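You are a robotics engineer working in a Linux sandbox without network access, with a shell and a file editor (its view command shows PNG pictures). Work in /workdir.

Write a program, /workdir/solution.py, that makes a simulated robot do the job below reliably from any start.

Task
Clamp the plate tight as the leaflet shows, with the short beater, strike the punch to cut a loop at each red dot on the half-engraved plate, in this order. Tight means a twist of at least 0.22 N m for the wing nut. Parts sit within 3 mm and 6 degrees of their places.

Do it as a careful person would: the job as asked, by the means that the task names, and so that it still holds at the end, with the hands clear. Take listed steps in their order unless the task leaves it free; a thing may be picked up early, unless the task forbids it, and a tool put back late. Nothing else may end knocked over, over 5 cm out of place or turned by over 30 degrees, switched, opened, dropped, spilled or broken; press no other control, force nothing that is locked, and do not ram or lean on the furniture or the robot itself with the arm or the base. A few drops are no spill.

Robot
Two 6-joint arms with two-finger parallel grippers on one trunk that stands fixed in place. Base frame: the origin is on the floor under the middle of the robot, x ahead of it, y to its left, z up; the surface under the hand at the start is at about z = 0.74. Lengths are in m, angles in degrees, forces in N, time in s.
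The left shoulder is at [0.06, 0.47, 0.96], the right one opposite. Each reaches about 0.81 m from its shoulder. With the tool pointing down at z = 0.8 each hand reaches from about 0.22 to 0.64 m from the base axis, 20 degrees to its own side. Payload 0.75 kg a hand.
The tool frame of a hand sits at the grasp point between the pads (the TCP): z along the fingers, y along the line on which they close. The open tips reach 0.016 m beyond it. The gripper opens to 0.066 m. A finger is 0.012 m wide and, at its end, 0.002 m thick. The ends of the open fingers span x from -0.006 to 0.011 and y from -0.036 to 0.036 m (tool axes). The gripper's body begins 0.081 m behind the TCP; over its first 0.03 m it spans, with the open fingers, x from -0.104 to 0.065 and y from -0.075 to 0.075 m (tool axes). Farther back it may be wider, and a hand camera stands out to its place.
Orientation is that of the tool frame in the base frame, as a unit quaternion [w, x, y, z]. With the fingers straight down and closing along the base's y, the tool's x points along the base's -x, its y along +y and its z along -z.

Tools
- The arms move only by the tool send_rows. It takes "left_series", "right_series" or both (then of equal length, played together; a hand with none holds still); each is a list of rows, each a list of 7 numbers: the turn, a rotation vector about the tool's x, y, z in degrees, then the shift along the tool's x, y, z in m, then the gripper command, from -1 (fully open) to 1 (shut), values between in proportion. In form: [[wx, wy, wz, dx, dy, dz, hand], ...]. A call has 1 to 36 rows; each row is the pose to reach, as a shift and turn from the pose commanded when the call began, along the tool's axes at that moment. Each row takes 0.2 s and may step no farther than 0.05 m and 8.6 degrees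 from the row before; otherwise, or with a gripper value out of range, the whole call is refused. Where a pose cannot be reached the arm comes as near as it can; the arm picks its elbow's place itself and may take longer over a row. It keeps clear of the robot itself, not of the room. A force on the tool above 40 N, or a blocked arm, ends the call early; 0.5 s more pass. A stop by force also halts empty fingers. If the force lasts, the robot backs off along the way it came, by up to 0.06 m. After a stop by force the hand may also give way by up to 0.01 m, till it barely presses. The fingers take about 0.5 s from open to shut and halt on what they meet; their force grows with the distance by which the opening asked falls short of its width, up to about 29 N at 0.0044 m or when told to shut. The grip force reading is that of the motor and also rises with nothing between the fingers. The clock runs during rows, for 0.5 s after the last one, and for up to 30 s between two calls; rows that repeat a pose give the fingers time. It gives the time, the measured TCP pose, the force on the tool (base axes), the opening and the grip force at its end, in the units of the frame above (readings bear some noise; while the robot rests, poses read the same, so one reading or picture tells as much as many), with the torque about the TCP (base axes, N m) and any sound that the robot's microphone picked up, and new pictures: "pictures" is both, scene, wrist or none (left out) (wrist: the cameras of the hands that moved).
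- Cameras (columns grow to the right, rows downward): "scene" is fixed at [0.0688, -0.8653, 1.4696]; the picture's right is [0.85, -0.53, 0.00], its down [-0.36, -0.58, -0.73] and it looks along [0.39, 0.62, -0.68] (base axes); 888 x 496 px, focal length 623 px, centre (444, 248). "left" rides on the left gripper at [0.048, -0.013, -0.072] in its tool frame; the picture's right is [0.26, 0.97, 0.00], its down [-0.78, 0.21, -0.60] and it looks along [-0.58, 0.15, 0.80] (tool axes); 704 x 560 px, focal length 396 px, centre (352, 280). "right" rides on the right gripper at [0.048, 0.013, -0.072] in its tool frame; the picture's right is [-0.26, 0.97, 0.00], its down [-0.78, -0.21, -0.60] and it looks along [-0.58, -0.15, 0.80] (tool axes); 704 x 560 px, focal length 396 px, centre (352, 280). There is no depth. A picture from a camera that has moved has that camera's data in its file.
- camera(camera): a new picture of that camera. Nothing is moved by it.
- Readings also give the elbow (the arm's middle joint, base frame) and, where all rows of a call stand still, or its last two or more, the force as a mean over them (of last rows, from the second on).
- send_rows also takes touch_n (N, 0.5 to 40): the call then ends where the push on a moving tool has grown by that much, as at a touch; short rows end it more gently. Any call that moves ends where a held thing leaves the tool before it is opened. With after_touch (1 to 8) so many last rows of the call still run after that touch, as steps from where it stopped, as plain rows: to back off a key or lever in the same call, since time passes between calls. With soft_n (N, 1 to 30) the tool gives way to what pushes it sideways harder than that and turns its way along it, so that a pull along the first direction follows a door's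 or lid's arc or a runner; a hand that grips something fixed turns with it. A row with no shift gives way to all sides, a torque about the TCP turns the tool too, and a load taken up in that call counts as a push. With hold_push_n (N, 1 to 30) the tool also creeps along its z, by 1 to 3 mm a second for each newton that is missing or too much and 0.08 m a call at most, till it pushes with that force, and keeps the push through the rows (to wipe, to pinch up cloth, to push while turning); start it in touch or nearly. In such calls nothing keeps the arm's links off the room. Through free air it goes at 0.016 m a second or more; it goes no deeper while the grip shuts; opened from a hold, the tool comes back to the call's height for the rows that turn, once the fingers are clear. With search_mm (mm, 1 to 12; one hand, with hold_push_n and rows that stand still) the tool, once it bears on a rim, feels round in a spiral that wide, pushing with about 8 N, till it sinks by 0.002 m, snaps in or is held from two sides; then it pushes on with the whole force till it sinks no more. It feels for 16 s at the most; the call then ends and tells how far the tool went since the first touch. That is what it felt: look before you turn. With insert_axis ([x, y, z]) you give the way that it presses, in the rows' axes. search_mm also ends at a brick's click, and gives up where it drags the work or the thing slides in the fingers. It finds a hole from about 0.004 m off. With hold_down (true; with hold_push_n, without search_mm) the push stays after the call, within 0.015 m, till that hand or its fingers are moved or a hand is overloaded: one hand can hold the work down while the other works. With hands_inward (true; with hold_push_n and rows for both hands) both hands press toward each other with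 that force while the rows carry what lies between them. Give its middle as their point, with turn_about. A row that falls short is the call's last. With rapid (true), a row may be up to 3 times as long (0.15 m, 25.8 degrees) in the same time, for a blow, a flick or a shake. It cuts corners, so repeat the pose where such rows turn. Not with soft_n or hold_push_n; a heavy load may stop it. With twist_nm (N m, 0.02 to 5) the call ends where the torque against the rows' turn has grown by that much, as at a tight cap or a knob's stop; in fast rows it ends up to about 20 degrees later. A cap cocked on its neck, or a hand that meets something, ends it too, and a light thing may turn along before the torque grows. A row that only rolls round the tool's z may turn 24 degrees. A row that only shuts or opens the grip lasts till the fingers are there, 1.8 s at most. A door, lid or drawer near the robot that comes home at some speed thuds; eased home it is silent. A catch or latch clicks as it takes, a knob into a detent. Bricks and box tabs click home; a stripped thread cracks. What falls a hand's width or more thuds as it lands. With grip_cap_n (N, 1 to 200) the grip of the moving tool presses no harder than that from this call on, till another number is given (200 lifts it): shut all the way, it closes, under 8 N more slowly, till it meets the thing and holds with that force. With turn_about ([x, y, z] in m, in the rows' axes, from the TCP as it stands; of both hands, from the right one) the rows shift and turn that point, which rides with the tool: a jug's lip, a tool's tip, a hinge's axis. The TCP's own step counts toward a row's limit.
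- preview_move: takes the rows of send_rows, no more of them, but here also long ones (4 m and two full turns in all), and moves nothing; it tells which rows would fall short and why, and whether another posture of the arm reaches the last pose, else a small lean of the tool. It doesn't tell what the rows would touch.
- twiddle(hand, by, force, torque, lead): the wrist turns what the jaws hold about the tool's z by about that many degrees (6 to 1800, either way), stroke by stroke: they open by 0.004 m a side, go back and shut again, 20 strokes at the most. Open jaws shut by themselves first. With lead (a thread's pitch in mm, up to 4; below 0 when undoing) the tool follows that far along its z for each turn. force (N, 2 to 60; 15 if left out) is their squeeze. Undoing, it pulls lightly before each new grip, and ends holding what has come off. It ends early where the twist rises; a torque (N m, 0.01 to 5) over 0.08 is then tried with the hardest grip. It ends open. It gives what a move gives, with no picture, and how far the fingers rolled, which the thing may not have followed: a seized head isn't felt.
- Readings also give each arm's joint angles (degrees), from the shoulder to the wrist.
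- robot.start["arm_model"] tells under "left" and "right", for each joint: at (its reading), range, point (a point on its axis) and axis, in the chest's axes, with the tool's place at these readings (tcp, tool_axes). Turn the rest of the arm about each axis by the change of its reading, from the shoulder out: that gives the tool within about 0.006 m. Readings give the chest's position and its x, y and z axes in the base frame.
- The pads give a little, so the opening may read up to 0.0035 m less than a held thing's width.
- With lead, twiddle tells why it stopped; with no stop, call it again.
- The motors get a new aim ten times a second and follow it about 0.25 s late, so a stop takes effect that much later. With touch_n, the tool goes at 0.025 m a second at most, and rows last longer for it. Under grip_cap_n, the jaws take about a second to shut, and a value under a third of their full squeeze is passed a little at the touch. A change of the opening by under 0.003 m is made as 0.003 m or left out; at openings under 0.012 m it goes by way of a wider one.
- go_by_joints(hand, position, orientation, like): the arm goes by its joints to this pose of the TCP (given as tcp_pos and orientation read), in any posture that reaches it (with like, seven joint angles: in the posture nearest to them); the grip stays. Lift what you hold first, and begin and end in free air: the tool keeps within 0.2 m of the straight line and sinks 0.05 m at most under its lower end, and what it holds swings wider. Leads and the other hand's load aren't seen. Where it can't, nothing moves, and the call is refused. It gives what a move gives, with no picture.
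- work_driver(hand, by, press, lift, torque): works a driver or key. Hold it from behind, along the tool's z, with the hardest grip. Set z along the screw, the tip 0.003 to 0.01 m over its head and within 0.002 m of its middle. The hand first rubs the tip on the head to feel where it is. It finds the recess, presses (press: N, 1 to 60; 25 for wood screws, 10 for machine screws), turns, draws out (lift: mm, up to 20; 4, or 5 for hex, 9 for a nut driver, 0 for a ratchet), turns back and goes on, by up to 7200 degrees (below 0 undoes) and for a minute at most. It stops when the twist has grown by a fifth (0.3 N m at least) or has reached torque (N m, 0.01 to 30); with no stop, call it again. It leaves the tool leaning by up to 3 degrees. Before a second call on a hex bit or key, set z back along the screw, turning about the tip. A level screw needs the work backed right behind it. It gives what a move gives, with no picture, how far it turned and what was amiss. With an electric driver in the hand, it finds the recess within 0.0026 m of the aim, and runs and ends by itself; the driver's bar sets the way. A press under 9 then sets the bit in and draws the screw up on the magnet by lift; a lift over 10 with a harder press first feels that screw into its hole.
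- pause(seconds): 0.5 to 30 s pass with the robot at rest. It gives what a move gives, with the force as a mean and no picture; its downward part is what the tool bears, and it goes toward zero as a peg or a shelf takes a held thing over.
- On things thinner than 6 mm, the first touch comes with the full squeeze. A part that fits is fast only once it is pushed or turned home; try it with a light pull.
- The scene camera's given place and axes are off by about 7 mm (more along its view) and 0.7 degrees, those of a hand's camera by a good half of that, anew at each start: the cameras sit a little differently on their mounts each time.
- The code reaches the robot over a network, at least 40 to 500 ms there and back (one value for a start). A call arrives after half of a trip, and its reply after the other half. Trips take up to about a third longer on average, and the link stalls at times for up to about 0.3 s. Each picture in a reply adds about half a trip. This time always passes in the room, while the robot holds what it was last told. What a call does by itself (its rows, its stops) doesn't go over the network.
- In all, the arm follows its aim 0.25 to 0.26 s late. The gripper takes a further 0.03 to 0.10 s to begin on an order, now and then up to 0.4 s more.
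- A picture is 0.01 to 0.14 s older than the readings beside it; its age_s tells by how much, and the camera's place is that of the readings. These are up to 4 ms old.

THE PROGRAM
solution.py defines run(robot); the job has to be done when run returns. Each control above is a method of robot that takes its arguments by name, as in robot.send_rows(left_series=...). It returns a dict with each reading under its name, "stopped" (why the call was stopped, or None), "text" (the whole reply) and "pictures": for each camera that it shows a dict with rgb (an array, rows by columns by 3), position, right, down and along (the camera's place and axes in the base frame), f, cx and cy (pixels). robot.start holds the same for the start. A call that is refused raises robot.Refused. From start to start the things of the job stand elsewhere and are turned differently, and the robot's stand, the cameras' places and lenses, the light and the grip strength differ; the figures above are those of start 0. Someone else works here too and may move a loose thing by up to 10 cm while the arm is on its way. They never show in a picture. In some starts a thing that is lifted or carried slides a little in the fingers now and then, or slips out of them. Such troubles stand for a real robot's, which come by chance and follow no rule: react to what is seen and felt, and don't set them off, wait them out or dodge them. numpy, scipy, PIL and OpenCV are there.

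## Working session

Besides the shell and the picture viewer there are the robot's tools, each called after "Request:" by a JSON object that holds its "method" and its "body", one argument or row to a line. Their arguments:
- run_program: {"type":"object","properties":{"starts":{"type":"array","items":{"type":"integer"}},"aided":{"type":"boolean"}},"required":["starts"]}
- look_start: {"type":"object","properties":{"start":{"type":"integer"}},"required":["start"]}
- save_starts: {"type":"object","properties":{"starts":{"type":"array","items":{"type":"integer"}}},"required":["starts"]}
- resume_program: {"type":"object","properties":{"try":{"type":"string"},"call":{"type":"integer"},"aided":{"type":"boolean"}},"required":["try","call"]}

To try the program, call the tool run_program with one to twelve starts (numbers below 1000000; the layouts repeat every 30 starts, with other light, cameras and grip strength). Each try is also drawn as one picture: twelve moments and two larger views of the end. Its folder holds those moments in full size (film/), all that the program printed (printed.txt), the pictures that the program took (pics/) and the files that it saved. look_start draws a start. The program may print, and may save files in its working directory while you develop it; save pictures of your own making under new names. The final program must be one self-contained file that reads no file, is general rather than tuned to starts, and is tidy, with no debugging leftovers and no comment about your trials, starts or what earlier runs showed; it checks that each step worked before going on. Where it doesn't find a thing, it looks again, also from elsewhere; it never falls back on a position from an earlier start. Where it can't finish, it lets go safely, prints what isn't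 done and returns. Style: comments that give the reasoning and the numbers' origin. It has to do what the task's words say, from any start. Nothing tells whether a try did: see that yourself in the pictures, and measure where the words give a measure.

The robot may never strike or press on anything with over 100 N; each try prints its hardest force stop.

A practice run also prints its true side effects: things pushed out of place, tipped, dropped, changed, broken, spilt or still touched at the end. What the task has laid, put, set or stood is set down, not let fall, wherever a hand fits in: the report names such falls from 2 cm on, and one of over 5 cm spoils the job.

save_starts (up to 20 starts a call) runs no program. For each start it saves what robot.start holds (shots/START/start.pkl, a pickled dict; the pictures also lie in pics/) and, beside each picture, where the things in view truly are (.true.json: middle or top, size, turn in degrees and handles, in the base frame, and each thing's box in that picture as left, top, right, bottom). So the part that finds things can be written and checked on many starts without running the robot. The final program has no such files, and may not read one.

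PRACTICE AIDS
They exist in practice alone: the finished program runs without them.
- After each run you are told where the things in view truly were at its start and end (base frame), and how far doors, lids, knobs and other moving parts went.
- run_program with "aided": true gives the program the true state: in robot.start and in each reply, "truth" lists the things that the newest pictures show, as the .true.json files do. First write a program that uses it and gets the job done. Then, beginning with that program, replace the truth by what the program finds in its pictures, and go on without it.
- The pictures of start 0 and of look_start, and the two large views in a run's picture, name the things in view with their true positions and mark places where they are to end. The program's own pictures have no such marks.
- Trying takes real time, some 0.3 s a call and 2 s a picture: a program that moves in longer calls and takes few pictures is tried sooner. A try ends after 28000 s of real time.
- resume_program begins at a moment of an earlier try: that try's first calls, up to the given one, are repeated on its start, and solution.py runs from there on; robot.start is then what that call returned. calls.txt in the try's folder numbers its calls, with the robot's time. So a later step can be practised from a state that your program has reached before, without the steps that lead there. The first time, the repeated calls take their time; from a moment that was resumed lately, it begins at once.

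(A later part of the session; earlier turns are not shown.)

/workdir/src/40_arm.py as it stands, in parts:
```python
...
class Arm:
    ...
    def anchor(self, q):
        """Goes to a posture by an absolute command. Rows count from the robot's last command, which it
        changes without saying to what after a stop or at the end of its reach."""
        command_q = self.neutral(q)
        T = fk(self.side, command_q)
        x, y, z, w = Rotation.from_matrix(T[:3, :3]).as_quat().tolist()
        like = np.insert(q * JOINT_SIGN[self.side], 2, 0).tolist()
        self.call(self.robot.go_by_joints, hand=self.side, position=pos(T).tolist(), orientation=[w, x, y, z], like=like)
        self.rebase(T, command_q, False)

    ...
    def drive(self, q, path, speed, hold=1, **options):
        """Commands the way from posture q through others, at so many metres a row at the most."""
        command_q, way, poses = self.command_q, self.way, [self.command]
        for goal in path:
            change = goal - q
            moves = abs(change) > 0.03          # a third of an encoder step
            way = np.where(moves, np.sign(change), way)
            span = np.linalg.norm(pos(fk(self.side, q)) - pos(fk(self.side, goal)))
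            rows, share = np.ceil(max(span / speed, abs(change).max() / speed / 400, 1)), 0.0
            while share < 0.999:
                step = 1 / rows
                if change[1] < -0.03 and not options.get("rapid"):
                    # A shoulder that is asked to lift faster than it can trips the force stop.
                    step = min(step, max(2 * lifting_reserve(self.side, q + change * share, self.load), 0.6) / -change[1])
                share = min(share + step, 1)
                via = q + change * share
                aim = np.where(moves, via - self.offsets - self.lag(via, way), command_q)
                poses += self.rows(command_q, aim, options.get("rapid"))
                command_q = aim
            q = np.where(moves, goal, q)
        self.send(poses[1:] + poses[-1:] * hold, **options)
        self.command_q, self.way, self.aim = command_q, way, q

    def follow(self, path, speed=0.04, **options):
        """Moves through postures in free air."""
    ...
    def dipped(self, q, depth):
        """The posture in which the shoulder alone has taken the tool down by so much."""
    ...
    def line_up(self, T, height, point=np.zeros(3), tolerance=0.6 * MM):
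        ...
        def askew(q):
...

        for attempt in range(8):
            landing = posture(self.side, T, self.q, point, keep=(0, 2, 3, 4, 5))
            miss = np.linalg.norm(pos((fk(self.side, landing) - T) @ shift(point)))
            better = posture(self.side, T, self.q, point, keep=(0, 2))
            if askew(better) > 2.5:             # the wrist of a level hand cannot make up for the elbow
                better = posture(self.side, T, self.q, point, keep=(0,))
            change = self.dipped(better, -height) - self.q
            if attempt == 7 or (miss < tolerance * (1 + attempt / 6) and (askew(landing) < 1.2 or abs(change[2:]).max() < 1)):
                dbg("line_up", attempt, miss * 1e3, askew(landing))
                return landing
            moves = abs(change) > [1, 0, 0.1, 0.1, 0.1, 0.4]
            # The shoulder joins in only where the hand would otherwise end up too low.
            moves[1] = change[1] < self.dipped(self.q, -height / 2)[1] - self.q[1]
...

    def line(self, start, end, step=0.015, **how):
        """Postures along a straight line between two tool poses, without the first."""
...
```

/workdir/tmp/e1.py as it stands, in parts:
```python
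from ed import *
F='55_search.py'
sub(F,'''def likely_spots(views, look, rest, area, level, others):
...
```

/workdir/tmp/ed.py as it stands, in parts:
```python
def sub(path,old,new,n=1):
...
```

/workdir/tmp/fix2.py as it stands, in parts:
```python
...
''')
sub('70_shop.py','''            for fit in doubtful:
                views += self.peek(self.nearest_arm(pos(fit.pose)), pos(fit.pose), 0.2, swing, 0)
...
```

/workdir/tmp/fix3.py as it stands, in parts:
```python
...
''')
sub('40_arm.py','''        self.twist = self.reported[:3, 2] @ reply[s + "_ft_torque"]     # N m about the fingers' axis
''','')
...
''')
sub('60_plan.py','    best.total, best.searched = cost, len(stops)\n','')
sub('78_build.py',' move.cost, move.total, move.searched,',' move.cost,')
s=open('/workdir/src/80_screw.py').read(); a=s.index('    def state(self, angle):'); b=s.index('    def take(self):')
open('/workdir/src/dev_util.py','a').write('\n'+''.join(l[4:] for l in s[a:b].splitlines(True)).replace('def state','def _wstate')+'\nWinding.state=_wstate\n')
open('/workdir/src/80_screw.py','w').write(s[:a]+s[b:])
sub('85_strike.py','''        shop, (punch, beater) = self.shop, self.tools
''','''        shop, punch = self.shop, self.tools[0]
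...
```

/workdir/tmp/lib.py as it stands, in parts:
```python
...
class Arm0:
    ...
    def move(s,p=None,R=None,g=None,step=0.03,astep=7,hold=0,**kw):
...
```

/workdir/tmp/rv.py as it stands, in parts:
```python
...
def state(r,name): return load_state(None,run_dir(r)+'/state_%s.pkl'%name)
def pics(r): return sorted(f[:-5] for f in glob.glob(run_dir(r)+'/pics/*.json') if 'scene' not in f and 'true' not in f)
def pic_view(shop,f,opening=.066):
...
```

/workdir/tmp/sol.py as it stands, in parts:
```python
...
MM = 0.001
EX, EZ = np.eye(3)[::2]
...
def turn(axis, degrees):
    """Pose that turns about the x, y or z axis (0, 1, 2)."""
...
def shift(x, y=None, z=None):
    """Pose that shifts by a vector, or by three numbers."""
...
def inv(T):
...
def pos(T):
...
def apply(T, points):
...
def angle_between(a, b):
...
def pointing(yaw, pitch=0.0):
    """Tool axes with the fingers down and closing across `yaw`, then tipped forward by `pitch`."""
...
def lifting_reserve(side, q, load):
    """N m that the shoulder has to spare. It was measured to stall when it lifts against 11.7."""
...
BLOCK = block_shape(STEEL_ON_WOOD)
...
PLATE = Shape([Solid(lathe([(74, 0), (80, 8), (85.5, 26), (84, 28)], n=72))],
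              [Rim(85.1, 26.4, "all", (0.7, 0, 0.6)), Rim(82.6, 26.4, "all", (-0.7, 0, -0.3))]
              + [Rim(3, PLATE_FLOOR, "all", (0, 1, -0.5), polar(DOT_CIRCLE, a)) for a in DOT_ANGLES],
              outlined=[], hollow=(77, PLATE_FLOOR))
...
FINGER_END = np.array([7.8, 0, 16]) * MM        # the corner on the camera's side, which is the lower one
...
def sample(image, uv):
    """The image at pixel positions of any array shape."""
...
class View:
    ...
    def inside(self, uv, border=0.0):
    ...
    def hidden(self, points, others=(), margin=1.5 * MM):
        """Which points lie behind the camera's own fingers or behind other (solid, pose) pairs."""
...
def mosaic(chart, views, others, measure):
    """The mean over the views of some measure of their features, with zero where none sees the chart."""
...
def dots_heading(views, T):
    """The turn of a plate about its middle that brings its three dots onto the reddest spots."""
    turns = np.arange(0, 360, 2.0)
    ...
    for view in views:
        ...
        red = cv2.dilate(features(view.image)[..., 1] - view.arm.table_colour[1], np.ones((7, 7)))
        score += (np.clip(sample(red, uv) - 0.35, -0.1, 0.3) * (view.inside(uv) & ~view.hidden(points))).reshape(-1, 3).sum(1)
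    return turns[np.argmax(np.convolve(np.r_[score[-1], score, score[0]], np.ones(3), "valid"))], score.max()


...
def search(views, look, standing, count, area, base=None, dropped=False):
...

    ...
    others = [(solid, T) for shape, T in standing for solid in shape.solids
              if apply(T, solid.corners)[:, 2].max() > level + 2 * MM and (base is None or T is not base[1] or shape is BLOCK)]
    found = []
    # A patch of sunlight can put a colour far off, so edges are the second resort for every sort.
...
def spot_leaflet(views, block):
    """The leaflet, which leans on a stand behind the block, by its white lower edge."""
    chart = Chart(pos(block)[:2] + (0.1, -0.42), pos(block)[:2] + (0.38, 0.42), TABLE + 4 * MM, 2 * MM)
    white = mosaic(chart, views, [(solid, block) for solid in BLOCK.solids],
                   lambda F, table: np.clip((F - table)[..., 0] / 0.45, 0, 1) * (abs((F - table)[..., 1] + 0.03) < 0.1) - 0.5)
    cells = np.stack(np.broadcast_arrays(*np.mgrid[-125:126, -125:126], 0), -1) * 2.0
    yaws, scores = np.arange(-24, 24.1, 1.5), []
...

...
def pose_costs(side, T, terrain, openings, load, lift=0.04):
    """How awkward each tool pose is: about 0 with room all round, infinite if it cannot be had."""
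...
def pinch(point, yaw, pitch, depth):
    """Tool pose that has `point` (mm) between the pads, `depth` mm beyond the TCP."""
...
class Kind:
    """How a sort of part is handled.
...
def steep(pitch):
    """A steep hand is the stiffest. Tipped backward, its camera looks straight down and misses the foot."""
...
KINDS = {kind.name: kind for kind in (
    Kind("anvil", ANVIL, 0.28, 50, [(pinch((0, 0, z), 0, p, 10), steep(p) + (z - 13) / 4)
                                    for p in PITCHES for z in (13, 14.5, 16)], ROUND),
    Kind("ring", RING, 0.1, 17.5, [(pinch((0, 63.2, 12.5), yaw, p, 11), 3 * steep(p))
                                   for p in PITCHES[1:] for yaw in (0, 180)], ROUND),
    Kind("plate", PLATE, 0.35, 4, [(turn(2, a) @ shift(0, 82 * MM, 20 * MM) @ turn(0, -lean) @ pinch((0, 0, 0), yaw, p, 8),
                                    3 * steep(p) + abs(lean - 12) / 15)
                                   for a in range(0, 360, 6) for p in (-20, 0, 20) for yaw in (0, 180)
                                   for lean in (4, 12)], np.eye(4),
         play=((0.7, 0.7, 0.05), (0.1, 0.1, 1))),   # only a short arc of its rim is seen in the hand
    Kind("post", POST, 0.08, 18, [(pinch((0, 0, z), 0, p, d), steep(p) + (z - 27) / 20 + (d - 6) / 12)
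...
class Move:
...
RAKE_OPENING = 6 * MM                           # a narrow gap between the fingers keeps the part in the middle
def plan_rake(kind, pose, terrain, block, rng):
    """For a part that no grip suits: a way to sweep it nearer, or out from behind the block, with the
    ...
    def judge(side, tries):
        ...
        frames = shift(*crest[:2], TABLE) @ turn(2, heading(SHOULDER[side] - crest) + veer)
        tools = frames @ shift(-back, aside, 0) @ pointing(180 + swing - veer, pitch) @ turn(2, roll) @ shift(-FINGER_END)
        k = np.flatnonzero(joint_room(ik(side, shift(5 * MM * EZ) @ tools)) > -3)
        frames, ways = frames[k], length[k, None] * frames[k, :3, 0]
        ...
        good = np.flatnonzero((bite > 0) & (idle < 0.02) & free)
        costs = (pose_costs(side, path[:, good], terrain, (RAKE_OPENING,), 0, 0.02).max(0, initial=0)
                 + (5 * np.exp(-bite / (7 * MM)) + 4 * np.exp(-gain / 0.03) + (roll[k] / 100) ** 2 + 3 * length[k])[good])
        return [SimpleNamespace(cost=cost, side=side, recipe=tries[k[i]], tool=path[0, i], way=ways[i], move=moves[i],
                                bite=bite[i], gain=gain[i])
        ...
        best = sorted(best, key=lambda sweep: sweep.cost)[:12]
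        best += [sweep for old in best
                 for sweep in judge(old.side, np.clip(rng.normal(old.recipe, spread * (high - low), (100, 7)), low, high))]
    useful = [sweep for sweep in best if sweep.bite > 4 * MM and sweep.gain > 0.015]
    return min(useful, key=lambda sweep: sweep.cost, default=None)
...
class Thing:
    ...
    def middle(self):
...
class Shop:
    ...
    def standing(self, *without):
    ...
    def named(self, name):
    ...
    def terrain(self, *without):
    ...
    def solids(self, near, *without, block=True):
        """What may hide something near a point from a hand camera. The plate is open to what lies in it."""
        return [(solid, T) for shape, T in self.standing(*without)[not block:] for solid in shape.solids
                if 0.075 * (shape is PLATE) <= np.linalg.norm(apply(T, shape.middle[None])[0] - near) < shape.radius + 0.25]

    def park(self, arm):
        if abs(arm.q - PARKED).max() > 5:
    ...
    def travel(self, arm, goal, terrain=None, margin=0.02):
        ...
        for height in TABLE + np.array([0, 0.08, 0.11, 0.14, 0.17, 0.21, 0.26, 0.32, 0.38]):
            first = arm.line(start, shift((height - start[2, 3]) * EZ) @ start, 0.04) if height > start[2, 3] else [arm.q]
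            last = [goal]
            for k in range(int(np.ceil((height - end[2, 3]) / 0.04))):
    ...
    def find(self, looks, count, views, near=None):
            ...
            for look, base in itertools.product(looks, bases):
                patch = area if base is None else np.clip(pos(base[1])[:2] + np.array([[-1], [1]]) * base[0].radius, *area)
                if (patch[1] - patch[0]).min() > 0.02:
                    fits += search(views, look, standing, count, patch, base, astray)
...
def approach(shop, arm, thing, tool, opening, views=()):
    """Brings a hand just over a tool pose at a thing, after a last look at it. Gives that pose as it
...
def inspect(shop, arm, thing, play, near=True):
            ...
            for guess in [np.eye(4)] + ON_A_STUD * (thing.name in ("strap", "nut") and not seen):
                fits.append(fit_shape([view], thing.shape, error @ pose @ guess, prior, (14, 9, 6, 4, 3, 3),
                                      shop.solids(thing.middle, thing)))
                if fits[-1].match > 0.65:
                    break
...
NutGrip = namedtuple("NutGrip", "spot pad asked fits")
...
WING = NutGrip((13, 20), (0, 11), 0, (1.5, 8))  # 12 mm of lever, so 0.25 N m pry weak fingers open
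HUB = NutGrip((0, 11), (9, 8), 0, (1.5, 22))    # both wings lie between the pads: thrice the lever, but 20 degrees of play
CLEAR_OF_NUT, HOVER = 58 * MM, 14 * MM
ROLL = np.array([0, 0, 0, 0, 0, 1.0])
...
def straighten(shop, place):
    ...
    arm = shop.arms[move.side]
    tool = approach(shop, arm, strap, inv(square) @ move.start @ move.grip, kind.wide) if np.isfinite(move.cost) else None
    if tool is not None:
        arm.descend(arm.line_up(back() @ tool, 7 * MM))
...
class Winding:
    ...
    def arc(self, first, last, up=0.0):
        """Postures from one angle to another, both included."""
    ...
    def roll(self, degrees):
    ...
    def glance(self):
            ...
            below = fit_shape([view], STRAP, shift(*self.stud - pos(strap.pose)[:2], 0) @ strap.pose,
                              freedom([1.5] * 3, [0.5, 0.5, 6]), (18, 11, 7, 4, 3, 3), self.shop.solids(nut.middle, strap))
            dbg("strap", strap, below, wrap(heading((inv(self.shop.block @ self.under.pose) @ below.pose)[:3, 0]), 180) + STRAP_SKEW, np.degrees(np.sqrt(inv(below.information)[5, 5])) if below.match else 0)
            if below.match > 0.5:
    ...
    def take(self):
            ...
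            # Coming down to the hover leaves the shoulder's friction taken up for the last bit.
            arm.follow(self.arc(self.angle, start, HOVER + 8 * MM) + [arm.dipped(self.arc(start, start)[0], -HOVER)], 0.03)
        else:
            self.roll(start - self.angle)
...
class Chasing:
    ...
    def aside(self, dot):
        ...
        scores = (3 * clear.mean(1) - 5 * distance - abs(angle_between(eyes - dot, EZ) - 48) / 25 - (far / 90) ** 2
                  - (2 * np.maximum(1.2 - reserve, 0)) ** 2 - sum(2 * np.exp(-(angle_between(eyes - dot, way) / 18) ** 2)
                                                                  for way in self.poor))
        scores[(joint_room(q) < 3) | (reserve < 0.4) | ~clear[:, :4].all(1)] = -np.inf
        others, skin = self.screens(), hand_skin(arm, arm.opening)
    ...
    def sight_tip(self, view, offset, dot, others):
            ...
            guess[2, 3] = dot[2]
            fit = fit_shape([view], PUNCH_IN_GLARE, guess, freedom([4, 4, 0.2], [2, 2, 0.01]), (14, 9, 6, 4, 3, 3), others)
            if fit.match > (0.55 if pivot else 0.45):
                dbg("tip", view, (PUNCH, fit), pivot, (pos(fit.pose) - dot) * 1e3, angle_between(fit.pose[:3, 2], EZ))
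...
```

```bash
cd /workdir/tmp; cp final.py final0.py; cat > fix4.py <<'E'
from ed import *
sub('40_arm.py','''hand=self.side, position=pos(T).tolist(), orientation=[w, x, y, z], like=like)''','''hand=self.side, position=pos(T).tolist(), orientation=[w, x, y, z],
                  like=like)''')
sub('40_arm.py','''                    step = min(step, max(2 * lifting_reserve(self.side, q + change * share, self.load), 0.6) / -change[1])
''','''                    reserve = lifting_reserve(self.side, q + change * share, self.load)
                    step = min(step, max(2 * reserve, 0.6) / -change[1])
''')
sub('40_arm.py','''            if attempt == 7 or (miss < tolerance * (1 + attempt / 6) and (askew(landing) < 1.2 or abs(change[2:]).max() < 1)):
''','''            square = askew(landing) < 1.2 or abs(change[2:]).max() < 1
            if attempt == 7 or (square and miss < tolerance * (1 + attempt / 6)):
''')
sub('55_search.py','''        score += (np.clip(sample(red, uv) - 0.35, -0.1, 0.3) * (view.inside(uv) & ~view.hidden(points))).reshape(-1, 3).sum(1)
''','''        shown = view.inside(uv) & ~view.hidden(points)
        score += (np.clip(sample(red, uv) - 0.35, -0.1, 0.3) * shown).reshape(-1, 3).sum(1)
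''')
sub('55_search.py','''level + 2 * MM and (base is None''','''level + 2 * MM
              and (base is None''')
sub('55_search.py','''    white = mosaic(chart, views, [(solid, block) for solid in BLOCK.solids],
                   lambda F, table: np.clip((F - table)[..., 0] / 0.45, 0, 1) * (abs((F - table)[..., 1] + 0.03) < 0.1) - 0.5)
''','''
    def whiteness(F, table):
        return np.clip((F - table)[..., 0] / 0.45, 0, 1) * (abs((F - table)[..., 1] + 0.03) < 0.1) - 0.5

    white = mosaic(chart, views, [(solid, block) for solid in BLOCK.solids], whiteness)
''')
sub('60_plan.py','''    Kind("plate", PLATE, 0.35, 4, [(turn(2, a) @ shift(0, 82 * MM, 20 * MM) @ turn(0, -lean) @ pinch((0, 0, 0), yaw, p, 8),
                                    3 * steep(p) + abs(lean - 12) / 15)
                                   for a in range(0, 360, 6) for p in (-20, 0, 20) for yaw in (0, 180)
                                   for lean in (4, 12)], np.eye(4),
''','''    Kind("plate", PLATE, 0.35, 4,
         [(turn(2, a) @ shift(0, 82 * MM, 20 * MM) @ turn(0, -lean) @ pinch((0, 0, 0), yaw, p, 8),
           3 * steep(p) + abs(lean - 12) / 15)
          for a in range(0, 360, 6) for p in (-20, 0, 20) for yaw in (0, 180) for lean in (4, 12)], np.eye(4),
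''')
sub('60_plan.py','''        tools = frames @ shift(-back, aside, 0) @ pointing(180 + swing - veer, pitch) @ turn(2, roll) @ shift(-FINGER_END)
''','''        tools = (frames @ shift(-back, aside, 0) @ pointing(180 + swing - veer, pitch) @ turn(2, roll)
                 @ shift(-FINGER_END))
''')
sub('60_plan.py','''        costs = (pose_costs(side, path[:, good], terrain, (RAKE_OPENING,), 0, 0.02).max(0, initial=0)
                 + (5 * np.exp(-bite / (7 * MM)) + 4 * np.exp(-gain / 0.03) + (roll[k] / 100) ** 2 + 3 * length[k])[good])
''','''        weak = 5 * np.exp(-bite / (7 * MM)) + 4 * np.exp(-gain / 0.03) + (roll[k] / 100) ** 2 + 3 * length[k]
        costs = pose_costs(side, path[:, good], terrain, (RAKE_OPENING,), 0, 0.02).max(0, initial=0) + weak[good]
''')
sub('60_plan.py','''        best += [sweep for old in best
                 for sweep in judge(old.side, np.clip(rng.normal(old.recipe, spread * (high - low), (100, 7)), low, high))]
''','''        for old in list(best):
            best += judge(old.side, np.clip(rng.normal(old.recipe, spread * (high - low), (100, 7)), low, high))
''')
sub('70_shop.py','''        return [(solid, T) for shape, T in self.standing(*without)[not block:] for solid in shape.solids
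                if 0.075 * (shape is PLATE) <= np.linalg.norm(apply(T, shape.middle[None])[0] - near) < shape.radius + 0.25]
''','''        return [(solid, T) for shape, T in self.standing(*without)[not block:]
                if 0.075 * (shape is PLATE) <= np.linalg.norm(pos(T @ shift(shape.middle)) - near) < shape.radius + 0.25
                for solid in shape.solids]
''')
sub('70_shop.py','''            first = arm.line(start, shift((height - start[2, 3]) * EZ) @ start, 0.04) if height > start[2, 3] else [arm.q]
''','''            up = height - start[2, 3]
            first = arm.line(start, shift(up * EZ) @ start, 0.04) if up > 0 else [arm.q]
''')
sub('70_shop.py','''                patch = area if base is None else np.clip(pos(base[1])[:2] + np.array([[-1], [1]]) * base[0].radius, *area)
''','''                patch = np.clip(pos(base[1])[:2] + np.array([[-1], [1]]) * base[0].radius, *area) if base else area
''')
sub('80_screw.py','''HUB = NutGrip((0, 11), (9, 8), 0, (1.5, 22))    # both wings lie between the pads: thrice the lever, but 20 degrees of play
''','''# With both wings between the pads there is thrice that lever, but 20 degrees of play.
HUB = NutGrip((0, 11), (9, 8), 0, (1.5, 22))
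''')
sub('80_screw.py','''    tool = approach(shop, arm, strap, inv(square) @ move.start @ move.grip, kind.wide) if np.isfinite(move.cost) else None
''','''    if np.isinf(move.cost):
        return
    tool = approach(shop, arm, strap, inv(square) @ move.start @ move.grip, kind.wide)
''')
sub('80_screw.py','''(18, 11, 7, 4, 3, 3), self.shop.solids(nut.middle, strap))''','''(18, 11, 7, 4, 3, 3),
                              self.shop.solids(nut.middle, strap))''')
sub('80_screw.py','''            arm.follow(self.arc(self.angle, start, HOVER + 8 * MM) + [arm.dipped(self.arc(start, start)[0], -HOVER)], 0.03)
''','''            above = arm.dipped(self.arc(start, start)[0], -HOVER)
            arm.follow(self.arc(self.angle, start, HOVER + 8 * MM) + [above], 0.03)
''')
sub('85_strike.py','''                  - (2 * np.maximum(1.2 - reserve, 0)) ** 2 - sum(2 * np.exp(-(angle_between(eyes - dot, way) / 18) ** 2)
                                                                  for way in self.poor))
''','''                  - (2 * np.maximum(1.2 - reserve, 0)) ** 2
                  - sum(2 * np.exp(-(angle_between(eyes - dot, way) / 18) ** 2) for way in self.poor))
''')
sub('85_strike.py','''(14, 9, 6, 4, 3, 3), others)
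            if fit.match > (0.55''','''(14, 9, 6, 4, 3, 3),
                            others)
            if fit.match > (0.55''')
E
python3 fix4.py; cd ..; python3 tmp/strip.py tmp/final.py; python3 tmp/lint.py tmp/final.py | grep -v "^unused" ; awk 'length>120{print NR": "$0}' tmp/final.py; ./build.sh r; cd tmp; cat > fk6.py <<'E'
from rv import *
import sol,time
sol.LOG=lambda s: None
shop=state('87:223','cal')
t=[t for t in shop.things if t.name=='nut'][0]
print(len(shop.solids(t.middle,t)), len(shop.solids(pos(shop.block))))
s=plan_rake(KINDS['nut'],t.pose,shop.terrain(t),shop.block,shop.rng); print(s and s.cost)
V=[pic_view(shop,f,0) for f in sorted(pics('87:223'),key=lambda f:int(os.path.basename(f).split('_')[0]))[2:24]]
print(pos(spot_leaflet(V,shop.block)),pos(shop.named('leaflet')[0].pose)); print(dots_heading(V,shop.named('plate')[0].pose))
E
python3 fk6.py; cp -r ../src src_bak_s18
```

```text
built 3312
13 22
None
[0.7  0.07 0.74] [0.7  0.08 0.74]
(np.float64(0.0), np.float64(0.6000000238418579))
```

Request:
{"method": "run_program", "body": {
  "starts": [313,314,315,318,321,322,323,324,325,328,330,335]
}}

```text
start 313: the program ran to its end; ended at 3534 s after 1700 calls; force stops 0; side effects: none; picture: runs/088_start313/film.png
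truly, at the start (base frame, m): round anvil middle [0.313, 0.175, 0.749], turned -50.0 degrees; leather ring middle [0.566, 0.311, 0.749], turned -117.0 degrees; half-engraved plate middle [0.351, 0.322, 0.754], turned -91.0 degrees; heel post middle [0.555, -0.118, 0.76], turned 40.0 degrees; clamp strap middle [0.412, -0.156, 0.746], turned 111.0 degrees; heel post middle [0.317, -0.271, 0.76], turned -46.0 degrees; clamp strap middle [0.49, -0.245, 0.746], turned -152.0 degrees; heel post middle [0.288, -0.151, 0.76], turned -42.0 degrees; clamp strap middle [0.579, -0.2, 0.746], turned -166.0 degrees; wing nut middle [0.318, -0.095, 0.747], turned -37.0 degrees; wing nut middle [0.631, -0.044, 0.747], turned 136.0 degrees; wing nut middle [0.416, -0.281, 0.747], turned -3.0 degrees; short beater middle [0.652, -0.424, 0.762], turned 50.0 degrees
truly, at the end (base frame, m): leather ring middle [0.454, 0.039, 0.779], turned -139.0 degrees; half-engraved plate middle [0.453, 0.039, 0.796], turned -92.0 degrees; clamp strap middle [0.564, 0.039, 0.816], turned 178.0 degrees; clamp strap middle [0.401, 0.134, 0.816], turned -58.0 degrees; wing nut middle [0.401, 0.133, 0.835], turned 62.0 degrees; short beater middle [0.65, -0.428, 0.762], turned 50.0 degrees; teal punch middle [0.552, 0.474, 0.805], turned -51.0 degrees; punch stand middle [0.55, 0.467, 0.761], turned -52.0 degrees
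trouble: the anvil has turned in the fingers
in place: anvil
in place: ring
in place: plate
in place: post
in place: post
in place: post
trouble: stopped in row 21 (right hand): the held thing left the tool; the commanded pose is now the measured one
in place: strap
in place: strap
in place: strap
in place: nut
in place: nut
in place: nut
tight: nut, after 2284 degrees
tight: nut, after 2217 degrees
tight: nut, after 2216 degrees
cut: loop 1
cut: loop 2
cut: loop 3
giving up: the punch does not go into its stand
not done: cut the loops and put the tools back

start 314: the program ran to its end; ended at 3507 s after 1681 calls; force stops 0; side effects: none; picture: runs/088_start314/film.png
truly, at the start (base frame, m): round anvil middle [0.419, 0.518, 0.749], turned -77.0 degrees; leather ring middle [0.632, 0.228, 0.749], turned 171.0 degrees; half-engraved plate middle [0.417, 0.319, 0.754], turned 80.0 degrees; heel post middle [0.341, -0.02, 0.76], turned 130.0 degrees; clamp strap middle [0.471, -0.215, 0.746], turned -2.0 degrees; heel post middle [0.467, -0.487, 0.76], turned -66.0 degrees; clamp strap middle [0.431, -0.294, 0.746], turned 88.0 degrees; heel post middle [0.633, -0.235, 0.76], turned -89.0 degrees; clamp strap middle [0.749, -0.333, 0.746], turned 124.0 degrees; wing nut middle [0.359, -0.273, 0.747], turned -90.0 degrees; wing nut middle [0.543, -0.276, 0.747], turned -61.0 degrees; wing nut middle [0.565, -0.345, 0.747], turned -157.0 degrees; short beater middle [0.5, -0.425, 0.762], turned 0.0 degrees
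truly, at the end (base frame, m): half-engraved plate middle [0.506, -0.011, 0.796], turned -89.0 degrees; heel post middle [0.438, 0.107, 0.79], turned 45.0 degrees; clamp strap middle [0.451, -0.103, 0.816], turned -118.0 degrees; heel post middle [0.64, -0.01, 0.79], turned -135.0 degrees; clamp strap middle [0.45, 0.084, 0.816], turned 120.0 degrees; heel post middle [0.437, -0.127, 0.79], turned -13.0 degrees; clamp strap middle [0.614, -0.011, 0.816], turned 179.0 degrees; wing nut middle [0.451, 0.084, 0.835], turned 18.0 degrees; wing nut middle [0.451, -0.104, 0.835], turned 134.0 degrees; wing nut middle [0.613, -0.01, 0.835], turned 23.0 degrees; short beater middle [0.497, -0.426, 0.762], turned 1.0 degrees
in place: anvil
in place: ring
in place: plate
in place: post
trouble: stopped in row 5 (left hand): the held thing left the tool; the commanded pose is now the measured one
in place: post
in place: post
in place: strap
in place: strap
in place: strap
in place: nut
in place: nut
in place: nut
tight: nut, after 2294 degrees
tight: nut, after 2255 degrees
tight: nut, after 2212 degrees
cut: loop 1
cut: loop 2
cut: loop 3
done

start 315: the program ran to its end; ended at 3583 s after 1845 calls; force stops 0; side effects: none; picture: runs/088_start315/film.png
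truly, at the start (base frame, m): leather ring middle [0.639, 0.305, 0.749], turned -8.0 degrees; half-engraved plate middle [0.373, 0.343, 0.754], turned -76.0 degrees; heel post middle [0.481, -0.311, 0.76], turned 163.0 degrees; clamp strap middle [0.641, -0.11, 0.746], turned -159.0 degrees; heel post middle [0.56, -0.302, 0.76], turned -51.0 degrees; clamp strap middle [0.407, -0.142, 0.746], turned 155.0 degrees; heel post middle [0.623, -0.288, 0.76], turned -157.0 degrees; clamp strap middle [0.744, -0.266, 0.746], turned 174.0 degrees; wing nut middle [0.338, -0.333, 0.747], turned 12.0 degrees; wing nut middle [0.321, -0.101, 0.747], turned -44.0 degrees; wing nut middle [0.655, -0.203, 0.747], turned -60.0 degrees; short beater middle [0.512, -0.473, 0.762], turned 36.0 degrees
truly, at the end (base frame, m): leather ring middle [0.507, 0.04, 0.779], turned -22.0 degrees; half-engraved plate middle [0.509, 0.04, 0.796], turned -87.0 degrees; heel post middle [0.64, 0.039, 0.79], turned 31.0 degrees; clamp strap middle [0.451, -0.054, 0.816], turned 58.0 degrees; heel post middle [0.438, 0.157, 0.79], turned -1.0 degrees; clamp strap middle [0.614, 0.041, 0.816], turned -179.0 degrees; heel post middle [0.438, -0.077, 0.79], turned -124.0 degrees; clamp strap middle [0.45, 0.134, 0.816], turned 121.0 degrees; wing nut middle [0.613, 0.04, 0.835], turned 54.0 degrees; wing nut middle [0.451, 0.134, 0.835], turned -33.0 degrees; wing nut middle [0.451, -0.054, 0.835], turned 84.0 degrees; short beater middle [0.514, -0.479, 0.762], turned 38.0 degrees
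trouble: stopped in row 5 (left hand): the held thing left the tool; the commanded pose is now the measured one
in place: anvil
in place: ring
in place: plate
in place: post
in place: post
in place: post
in place: strap
trouble: stopped in row 5 (right hand): the held thing left the tool; the commanded pose is now the measured one
in place: strap
in place: strap
in place: nut
in place: nut
trouble: the nut is not in the hand
trouble: stopped in row 5 (right hand): the held thing left the tool; the commanded pose is now the measured one
in place: nut
tight: nut, after 2227 degrees
tight: nut, after 2282 degrees
tight: nut, after 2247 degrees
cut: loop 1
cut: loop 2
cut: loop 3
done

start 318: the program ran to its end; ended at 3093 s after 1555 calls; force stops 0; side effects: none; picture: runs/088_start318/film.png
truly, at the start (base frame, m): round anvil middle [0.488, 0.444, 0.749], turned -14.0 degrees; leather ring middle [0.54, 0.255, 0.749], turned -90.0 degrees; half-engraved plate middle [0.367, 0.21, 0.754], turned -179.0 degrees; heel post middle [0.539, -0.147, 0.76], turned -60.0 degrees; clamp strap middle [0.482, -0.228, 0.746], turned -1.0 degrees; heel post middle [0.541, -0.307, 0.76], turned 177.0 degrees; clamp strap middle [0.324, -0.377, 0.746], turned 84.0 degrees; heel post middle [0.374, -0.214, 0.76], turned 73.0 degrees; clamp strap middle [0.325, -0.245, 0.746], turned -95.0 degrees; wing nut middle [0.703, -0.265, 0.747], turned -23.0 degrees; wing nut middle [0.303, -0.169, 0.747], turned -47.0 degrees; wing nut middle [0.569, -0.21, 0.747], turned 167.0 degrees; short beater middle [0.452, -0.448, 0.762], turned 93.0 degrees
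truly, at the end (base frame, m): leather ring middle [0.456, -0.01, 0.779], turned -103.0 degrees; half-engraved plate middle [0.457, -0.01, 0.796], turned -89.0 degrees; heel post middle [0.387, -0.127, 0.79], turned -12.0 degrees; clamp strap middle [0.402, 0.083, 0.816], turned 123.0 degrees; heel post middle [0.388, 0.107, 0.79], turned -146.0 degrees; clamp strap middle [0.402, -0.103, 0.816], turned -119.0 degrees; clamp strap middle [0.564, -0.009, 0.816], turned -178.0 degrees; wing nut middle [0.563, -0.01, 0.835], turned 60.0 degrees; wing nut middle [0.401, 0.083, 0.835], turned 75.0 degrees; wing nut middle [0.401, -0.104, 0.835], turned 93.0 degrees; short beater middle [0.455, -0.451, 0.762], turned 93.0 degrees
in place: anvil
in place: ring
in place: plate
in place: post
in place: post
in place: post
in place: strap
in place: strap
in place: strap
in place: nut
in place: nut
trouble: stopped in row 7 (right hand): the held thing left the tool; the commanded pose is now the measured one
in place: nut
tight: nut, after 2218 degrees
tight: nut, after 2206 degrees
tight: nut, after 2223 degrees
cut: loop 1
cut: loop 2
cut: loop 3
done

start 321: the program did not end by itself; ended at 109 s after 47 calls; force stops 0; side effects: none; picture: runs/088_start321/film.png
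truly, at the start (base frame, m): round anvil middle [0.492, 0.383, 0.749], turned 80.0 degrees; leather ring middle [0.615, 0.183, 0.749], turned -90.0 degrees; half-engraved plate middle [0.405, 0.227, 0.754], turned -178.0 degrees; heel post middle [0.392, -0.212, 0.76], turned 90.0 degrees; clamp strap middle [0.634, -0.203, 0.746], turned 23.0 degrees; heel post middle [0.637, -0.257, 0.76], turned 101.0 degrees; clamp strap middle [0.326, -0.432, 0.746], turned -158.0 degrees; heel post middle [0.691, -0.321, 0.76], turned -134.0 degrees; clamp strap middle [0.62, -0.362, 0.746], turned 38.0 degrees; wing nut middle [0.583, -0.297, 0.747], turned -9.0 degrees; wing nut middle [0.743, -0.334, 0.747], turned -100.0 degrees; wing nut middle [0.329, -0.318, 0.747], turned 31.0 degrees; short beater middle [0.471, -0.403, 0.762], turned 106.0 degrees
truly, at the end (base frame, m): round anvil middle [0.492, 0.383, 0.749], turned 80.0 degrees; leather ring middle [0.615, 0.183, 0.749], turned -90.0 degrees; half-engraved plate middle [0.405, 0.227, 0.754], turned -178.0 degrees; clamp strap middle [0.634, -0.203, 0.746], turned 23.0 degrees; heel post middle [0.637, -0.257, 0.76], turned 101.0 degrees; clamp strap middle [0.326, -0.432, 0.746], turned -158.0 degrees; heel post middle [0.691, -0.321, 0.76], turned -134.0 degrees; clamp strap middle [0.62, -0.362, 0.746], turned 38.0 degrees; wing nut middle [0.583, -0.297, 0.747], turned -9.0 degrees; wing nut middle [0.743, -0.334, 0.747], turned -100.0 degrees; short beater middle [0.471, -0.403, 0.762], turned 106.0 degrees; teal punch middle [0.622, 0.357, 0.806], turned -93.0 degrees; punch stand middle [0.623, 0.36, 0.761], turned -93.0 degrees

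start 322: the program ran to its end; ended at 2790 s after 1504 calls; force stops 0; side effects: none; picture: runs/088_start322/film.png
truly, at the start (base frame, m): round anvil middle [0.476, 0.495, 0.749], turned 166.0 degrees; leather ring middle [0.569, 0.307, 0.749], turned -15.0 degrees; half-engraved plate middle [0.342, 0.326, 0.754], turned -168.0 degrees; heel post middle [0.34, -0.151, 0.76], turned 11.0 degrees; clamp strap middle [0.274, -0.067, 0.746], turned -144.0 degrees; clamp strap middle [0.411, -0.229, 0.746], turned 174.0 degrees; heel post middle [0.427, -0.121, 0.76], turned -41.0 degrees; clamp strap middle [0.304, -0.344, 0.746], turned 105.0 degrees; wing nut middle [0.305, -0.226, 0.747], turned 4.0 degrees; wing nut middle [0.542, -0.26, 0.747], turned -64.0 degrees; wing nut middle [0.556, -0.104, 0.747], turned -13.0 degrees; short beater middle [0.557, -0.433, 0.762], turned 74.0 degrees
truly, at the end (base frame, m): leather ring middle [0.455, 0.04, 0.779], turned -38.0 degrees; half-engraved plate middle [0.454, 0.038, 0.796], turned -91.0 degrees; heel post middle [0.59, 0.039, 0.79], turned 61.0 degrees; clamp strap middle [0.4, 0.134, 0.816], turned -59.0 degrees; heel post middle [0.387, -0.077, 0.79], turned -94.0 degrees; clamp strap middle [0.402, -0.054, 0.816], turned 59.0 degrees; heel post middle [0.388, 0.157, 0.79], turned -72.0 degrees; clamp strap middle [0.564, 0.039, 0.816], turned -5.0 degrees; wing nut middle [0.563, 0.04, 0.835], turned 25.0 degrees; wing nut middle [0.401, -0.053, 0.835], turned 31.0 degrees; wing nut middle [0.401, 0.134, 0.835], turned 35.0 degrees; short beater middle [0.554, -0.431, 0.762], turned 74.0 degrees; punch stand middle [0.608, 0.458, 0.761], turned -80.0 degrees
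in place: anvil
in place: ring
in place: plate
in place: post
in place: post
in place: post
trouble: stopped in row 9 (left hand): the held thing left the tool; the commanded pose is now the measured one
in place: strap
in place: strap
trouble: stopped in row 5 (right hand): the held thing left the tool; the commanded pose is now the measured one
in place: strap
in place: nut
in place: nut
in place: nut
tight: nut, after 2294 degrees
tight: nut, after 2245 degrees
tight: nut, after 2222 degrees
cut: loop 1
cut: loop 2
cut: loop 3
done

start 323: the program ran to its end; ended at 2727 s after 1470 calls; force stops 0; side effects: none; picture: runs/088_start323/film.png
truly, at the start (base frame, m): round anvil middle [0.383, 0.42, 0.749], turned -1.0 degrees; leather ring middle [0.576, 0.287, 0.749], turned -87.0 degrees; half-engraved plate middle [0.378, 0.273, 0.754], turned -171.0 degrees; heel post middle [0.472, -0.21, 0.76], turned 13.0 degrees; clamp strap middle [0.545, -0.166, 0.746], turned -90.0 degrees; heel post middle [0.621, -0.263, 0.76], turned 17.0 degrees; clamp strap middle [0.625, -0.17, 0.746], turned 83.0 degrees; heel post middle [0.336, -0.132, 0.76], turned 79.0 degrees; clamp strap middle [0.412, -0.257, 0.746], turned -40.0 degrees; wing nut middle [0.41, -0.152, 0.747], turned -86.0 degrees; wing nut middle [0.683, -0.15, 0.747], turned 76.0 degrees; wing nut middle [0.52, -0.307, 0.747], turned -133.0 degrees; short beater middle [0.65, -0.436, 0.762], turned 175.0 degrees
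truly, at the end (base frame, m): leather ring middle [0.506, 0.039, 0.779], turned -116.0 degrees; half-engraved plate middle [0.506, 0.04, 0.796], turned -90.0 degrees; heel post middle [0.437, 0.157, 0.79], turned 6.0 degrees; clamp strap middle [0.451, 0.134, 0.816], turned 123.0 degrees; heel post middle [0.437, -0.076, 0.79], turned 40.0 degrees; clamp strap middle [0.45, -0.053, 0.816], turned 61.0 degrees; clamp strap middle [0.612, 0.039, 0.816], turned 4.0 degrees; wing nut middle [0.451, 0.134, 0.835], turned 74.0 degrees; wing nut middle [0.451, -0.053, 0.835], turned 88.0 degrees; wing nut middle [0.613, 0.04, 0.835], turned 60.0 degrees; short beater middle [0.661, -0.438, 0.762], turned 175.0 degrees; teal punch middle [0.533, 0.439, 0.805], turned -115.0 degrees; punch stand middle [0.531, 0.445, 0.761], turned -118.0 degrees
in place: anvil
in place: ring
in place: plate
in place: post
in place: post
in place: post
in place: strap
in place: strap
in place: strap
in place: nut
in place: nut
trouble: the nut is not where it was
in place: nut
tight: nut, after 2252 degrees
tight: nut, after 2207 degrees
tight: nut, after 2251 degrees
cut: loop 1
cut: loop 2
cut: loop 3
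done

start 324: the program ran to its end; ended at 3760 s after 1907 calls; force stops 0; side effects: none; picture: runs/088_start324/film.png
truly, at the start (base frame, m): leather ring middle [0.608, 0.298, 0.749], turned 88.0 degrees; half-engraved plate middle [0.401, 0.306, 0.754], turned -86.0 degrees; heel post middle [0.63, -0.24, 0.76], turned 43.0 degrees; clamp strap middle [0.525, -0.321, 0.746], turned -131.0 degrees; heel post middle [0.616, -0.181, 0.76], turned -90.0 degrees; clamp strap middle [0.375, -0.129, 0.746], turned 111.0 degrees; heel post middle [0.492, -0.12, 0.76], turned -177.0 degrees; clamp strap middle [0.54, -0.217, 0.746], turned -175.0 degrees; wing nut middle [0.688, -0.365, 0.747], turned 100.0 degrees; wing nut middle [0.372, -0.195, 0.747], turned 180.0 degrees; wing nut middle [0.649, -0.116, 0.747], turned 126.0 degrees; short beater middle [0.525, -0.476, 0.762], turned 150.0 degrees
truly, at the end (base frame, m): leather ring middle [0.505, 0.041, 0.779], turned 67.0 degrees; half-engraved plate middle [0.505, 0.04, 0.796], turned -92.0 degrees; heel post middle [0.64, 0.04, 0.79], turned 155.0 degrees; clamp strap middle [0.613, 0.039, 0.816], turned 2.0 degrees; heel post middle [0.437, -0.076, 0.79], turned -35.0 degrees; clamp strap middle [0.451, 0.134, 0.816], turned 122.0 degrees; heel post middle [0.437, 0.157, 0.79], turned 169.0 degrees; clamp strap middle [0.45, -0.053, 0.816], turned -118.0 degrees; wing nut middle [0.451, 0.133, 0.835], turned 68.0 degrees; wing nut middle [0.613, 0.04, 0.835], turned 87.0 degrees; wing nut middle [0.451, -0.054, 0.835], turned 78.0 degrees; short beater middle [0.532, -0.48, 0.762], turned 149.0 degrees; teal punch middle [0.569, 0.459, 0.805], turned -40.0 degrees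; punch stand middle [0.565, 0.453, 0.761], turned -52.0 degrees
in place: anvil
in place: ring
in place: plate
in place: post
in place: post
in place: post
in place: strap
trouble: the fingers do not get round the strap
in place: strap
in place: strap
in place: nut
in place: nut
in place: nut
tight: nut, after 2226 degrees
tight: nut, after 2219 degrees
tight: nut, after 2253 degrees
trouble: stopped in row 6 (right hand): the arm was blocked; the commanded pose is now the measured one
trouble: stopped in row 8 (right hand): the arm was blocked; the commanded pose is now the measured one
cut: loop 1
cut: loop 2
cut: loop 3
done

start 325: the program ran to its end; ended at 3328 s after 1629 calls; force stops 0; side effects: none; picture: runs/088_start325/film.png
truly, at the start (base frame, m): round anvil middle [0.457, 0.417, 0.749], turned -73.0 degrees; leather ring middle [0.553, 0.24, 0.749], turned -110.0 degrees; half-engraved plate middle [0.338, 0.249, 0.754], turned -90.0 degrees; heel post middle [0.465, -0.369, 0.76], turned 93.0 degrees; clamp strap middle [0.648, -0.319, 0.746], turned -1.0 degrees; heel post middle [0.266, -0.474, 0.76], turned 22.0 degrees; clamp strap middle [0.504, -0.29, 0.746], turned 149.0 degrees; heel post middle [0.634, -0.48, 0.76], turned -117.0 degrees; clamp strap middle [0.272, -0.371, 0.746], turned -62.0 degrees; wing nut middle [0.369, -0.307, 0.747], turned -84.0 degrees; wing nut middle [0.333, -0.171, 0.747], turned 159.0 degrees; wing nut middle [0.607, -0.159, 0.747], turned -28.0 degrees; short beater middle [0.45, -0.425, 0.762], turned 0.0 degrees
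truly, at the end (base frame, m): leather ring middle [0.455, -0.011, 0.779], turned -175.0 degrees; half-engraved plate middle [0.456, -0.011, 0.796], turned -91.0 degrees; heel post middle [0.59, -0.01, 0.79], turned 171.0 degrees; clamp strap middle [0.402, -0.103, 0.816], turned 62.0 degrees; heel post middle [0.388, -0.127, 0.79], turned -36.0 degrees; clamp strap middle [0.563, -0.01, 0.816], turned -177.0 degrees; heel post middle [0.387, 0.106, 0.79], turned -55.0 degrees; clamp strap middle [0.401, 0.084, 0.816], turned 122.0 degrees; wing nut middle [0.401, 0.083, 0.835], turned 51.0 degrees; wing nut middle [0.401, -0.103, 0.835], turned 129.0 degrees; wing nut middle [0.563, -0.01, 0.835], turned 112.0 degrees; short beater middle [0.45, -0.427, 0.762], turned 0.0 degrees; teal punch middle [0.6, 0.402, 0.806], turned -93.0 degrees; punch stand middle [0.598, 0.402, 0.761], turned -89.0 degrees
trouble: the anvil does not go into its place
in place: anvil
in place: ring
in place: plate
in place: post
in place: post
in place: post
in place: strap
in place: strap
in place: strap
in place: nut
in place: nut
in place: nut
tight: nut, after 2215 degrees
tight: nut, after 2214 degrees
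tight: nut, after 2211 degrees
cut: loop 1
cut: loop 2
cut: loop 3
done

start 328: the program ran to its end; ended at 2527 s after 1392 calls; force stops 0; side effects: none; picture: runs/088_start328/film.png
truly, at the start (base frame, m): round anvil middle [0.348, 0.469, 0.749], turned -159.0 degrees; leather ring middle [0.534, 0.27, 0.749], turned -93.0 degrees; half-engraved plate middle [0.349, 0.258, 0.754], turned -95.0 degrees; heel post middle [0.586, -0.188, 0.76], turned -96.0 degrees; clamp strap middle [0.295, -0.225, 0.746], turned -168.0 degrees; heel post middle [0.405, -0.204, 0.76], turned 120.0 degrees; clamp strap middle [0.465, -0.224, 0.746], turned -109.0 degrees; heel post middle [0.34, -0.292, 0.76], turned 85.0 degrees; clamp strap middle [0.426, -0.334, 0.746], turned -107.0 degrees; wing nut middle [0.514, -0.359, 0.747], turned 12.0 degrees; wing nut middle [0.614, -0.126, 0.747], turned -23.0 degrees; wing nut middle [0.656, -0.261, 0.747], turned 127.0 degrees; short beater middle [0.494, -0.478, 0.762], turned -169.0 degrees; teal punch middle [0.665, 0.273, 0.806], turned -104.0 degrees
truly, at the end (base frame, m): leather ring middle [0.457, -0.011, 0.779], turned -112.0 degrees; half-engraved plate middle [0.458, -0.01, 0.796], turned -87.0 degrees; heel post middle [0.388, 0.107, 0.79], turned -150.0 degrees; clamp strap middle [0.402, -0.104, 0.816], turned 58.0 degrees; heel post middle [0.589, -0.01, 0.79], turned 26.0 degrees; clamp strap middle [0.401, 0.083, 0.816], turned -58.0 degrees; heel post middle [0.388, -0.127, 0.79], turned 111.0 degrees; clamp strap middle [0.564, -0.009, 0.816], turned 180.0 degrees; wing nut middle [0.563, -0.01, 0.835], turned 30.0 degrees; wing nut middle [0.401, 0.084, 0.835],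 turned 21.0 degrees; wing nut middle [0.401, -0.104, 0.835], turned 64.0 degrees; short beater middle [0.503, -0.477, 0.762], turned -169.0 degrees
trouble: the anvil is not where it was
in place: anvil
in place: ring
in place: plate
in place: post
in place: post
in place: post
in place: strap
in place: strap
in place: strap
in place: nut
in place: nut
in place: nut
tight: nut, after 2248 degrees
tight: nut, after 2251 degrees
tight: nut, after 2266 degrees
cut: loop 1
cut: loop 2
cut: loop 3
done

start 330: the program ran to its end; ended at 2674 s after 1452 calls; force stops 0; side effects: none; picture: runs/088_start330/film.png
truly, at the start (base frame, m): round anvil middle [0.483, 0.41, 0.749], turned 123.0 degrees; leather ring middle [0.564, 0.164, 0.749], turned -102.0 degrees; half-engraved plate middle [0.346, 0.258, 0.754], turned 12.0 degrees; heel post middle [0.38, -0.269, 0.76], turned 9.0 degrees; clamp strap middle [0.64, -0.111, 0.746], turned -93.0 degrees; heel post middle [0.537, -0.372, 0.76], turned -109.0 degrees; clamp strap middle [0.428, -0.374, 0.746], turned -41.0 degrees; heel post middle [0.569, -0.452, 0.76], turned 179.0 degrees; clamp strap middle [0.637, -0.264, 0.746], turned 113.0 degrees; wing nut middle [0.639, -0.187, 0.747], turned -19.0 degrees; wing nut middle [0.269, -0.146, 0.747], turned 73.0 degrees; wing nut middle [0.535, -0.246, 0.747], turned -152.0 degrees; short beater middle [0.464, -0.569, 0.762], turned -176.0 degrees
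truly, at the end (base frame, m): half-engraved plate middle [0.457, -0.059, 0.796], turned -89.0 degrees; heel post middle [0.59, -0.06, 0.79], turned -97.0 degrees; clamp strap middle [0.563, -0.06, 0.816], turned 2.0 degrees; heel post middle [0.387, 0.057, 0.79], turned 63.0 degrees; clamp strap middle [0.401, 0.032, 0.816], turned -59.0 degrees; heel post middle [0.387, -0.176, 0.79], turned 92.0 degrees; clamp strap middle [0.402, -0.153, 0.816], turned 59.0 degrees; wing nut middle [0.563, -0.06, 0.835], turned 71.0 degrees; wing nut middle [0.401, -0.154, 0.835], turned 117.0 degrees; wing nut middle [0.401, 0.034, 0.835], turned 40.0 degrees; short beater middle [0.479, -0.57, 0.762], turned -176.0 degrees; teal punch middle [0.67, 0.345, 0.805], turned -91.0 degrees
trouble: the strap is not where it was
in place: anvil
in place: ring
in place: plate
in place: post
in place: post
in place: post
in place: strap
in place: strap
in place: strap
in place: nut
in place: nut
in place: nut
trouble: stopped in row 2 (right hand): the held thing left the tool; the commanded pose is now the measured one
tight: nut, after 2246 degrees
tight: nut, after 2225 degrees
tight: nut, after 2242 degrees
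cut: loop 1
cut: loop 2
cut: loop 3
done

start 335: the program ran to its end; ended at 2165 s after 1246 calls; force stops 0; side effects: none; picture: runs/088_start335/film.png
truly, at the start (base frame, m): round anvil middle [0.406, 0.318, 0.749], turned -113.0 degrees; leather ring middle [0.579, 0.126, 0.749], turned 95.0 degrees; half-engraved plate middle [0.36, 0.118, 0.754], turned 102.0 degrees; heel post middle [0.325, -0.392, 0.76], turned 135.0 degrees; clamp strap middle [0.413, -0.363, 0.746], turned -155.0 degrees; heel post middle [0.643, -0.124, 0.76], turned -29.0 degrees; clamp strap middle [0.404, -0.595, 0.746], turned 144.0 degrees; heel post middle [0.541, -0.318, 0.76], turned 88.0 degrees; clamp strap middle [0.59, -0.394, 0.746], turned 129.0 degrees; wing nut middle [0.397, -0.458, 0.747], turned 163.0 degrees; wing nut middle [0.357, -0.293, 0.747], turned 87.0 degrees; wing nut middle [0.284, -0.295, 0.747], turned -104.0 degrees; short beater middle [0.45, -0.525, 0.762], turned 0.0 degrees; teal punch middle [0.647, 0.264, 0.806], turned -120.0 degrees; punch stand middle [0.649, 0.266, 0.761], turned -120.0 degrees
truly, at the end (base frame, m): leather ring middle [0.456, -0.109, 0.779], turned 47.0 degrees; half-engraved plate middle [0.456, -0.109, 0.796], turned -89.0 degrees; heel post middle [0.387, -0.227, 0.79], turned -43.0 degrees; clamp strap middle [0.4, -0.016, 0.816], turned 119.0 degrees; heel post middle [0.59, -0.11, 0.79], turned -92.0 degrees; clamp strap middle [0.401, -0.204, 0.816], turned -120.0 degrees; heel post middle [0.387, 0.007, 0.79], turned -153.0 degrees; clamp strap middle [0.563, -0.111, 0.816], turned 180.0 degrees; wing nut middle [0.401, -0.016, 0.835], turned 9.0 degrees; wing nut middle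 [0.401, -0.203, 0.835], turned 112.0 degrees; wing nut middle [0.563, -0.11, 0.835], turned 42.0 degrees; short beater middle [0.446, -0.527, 0.762], turned 0.0 degrees
in place: anvil
trouble: stopped in row 5 (left hand): the held thing left the tool; the commanded pose is now the measured one
in place: ring
in place: plate
in place: post
in place: post
in place: post
in place: strap
in place: strap
in place: strap
in place: nut
in place: nut
in place: nut
tight: nut, after 2283 degrees
tight: nut, after 2263 degrees
tight: nut, after 2251 degrees
cut: loop 1
cut: loop 2
cut: loop 3
done
```

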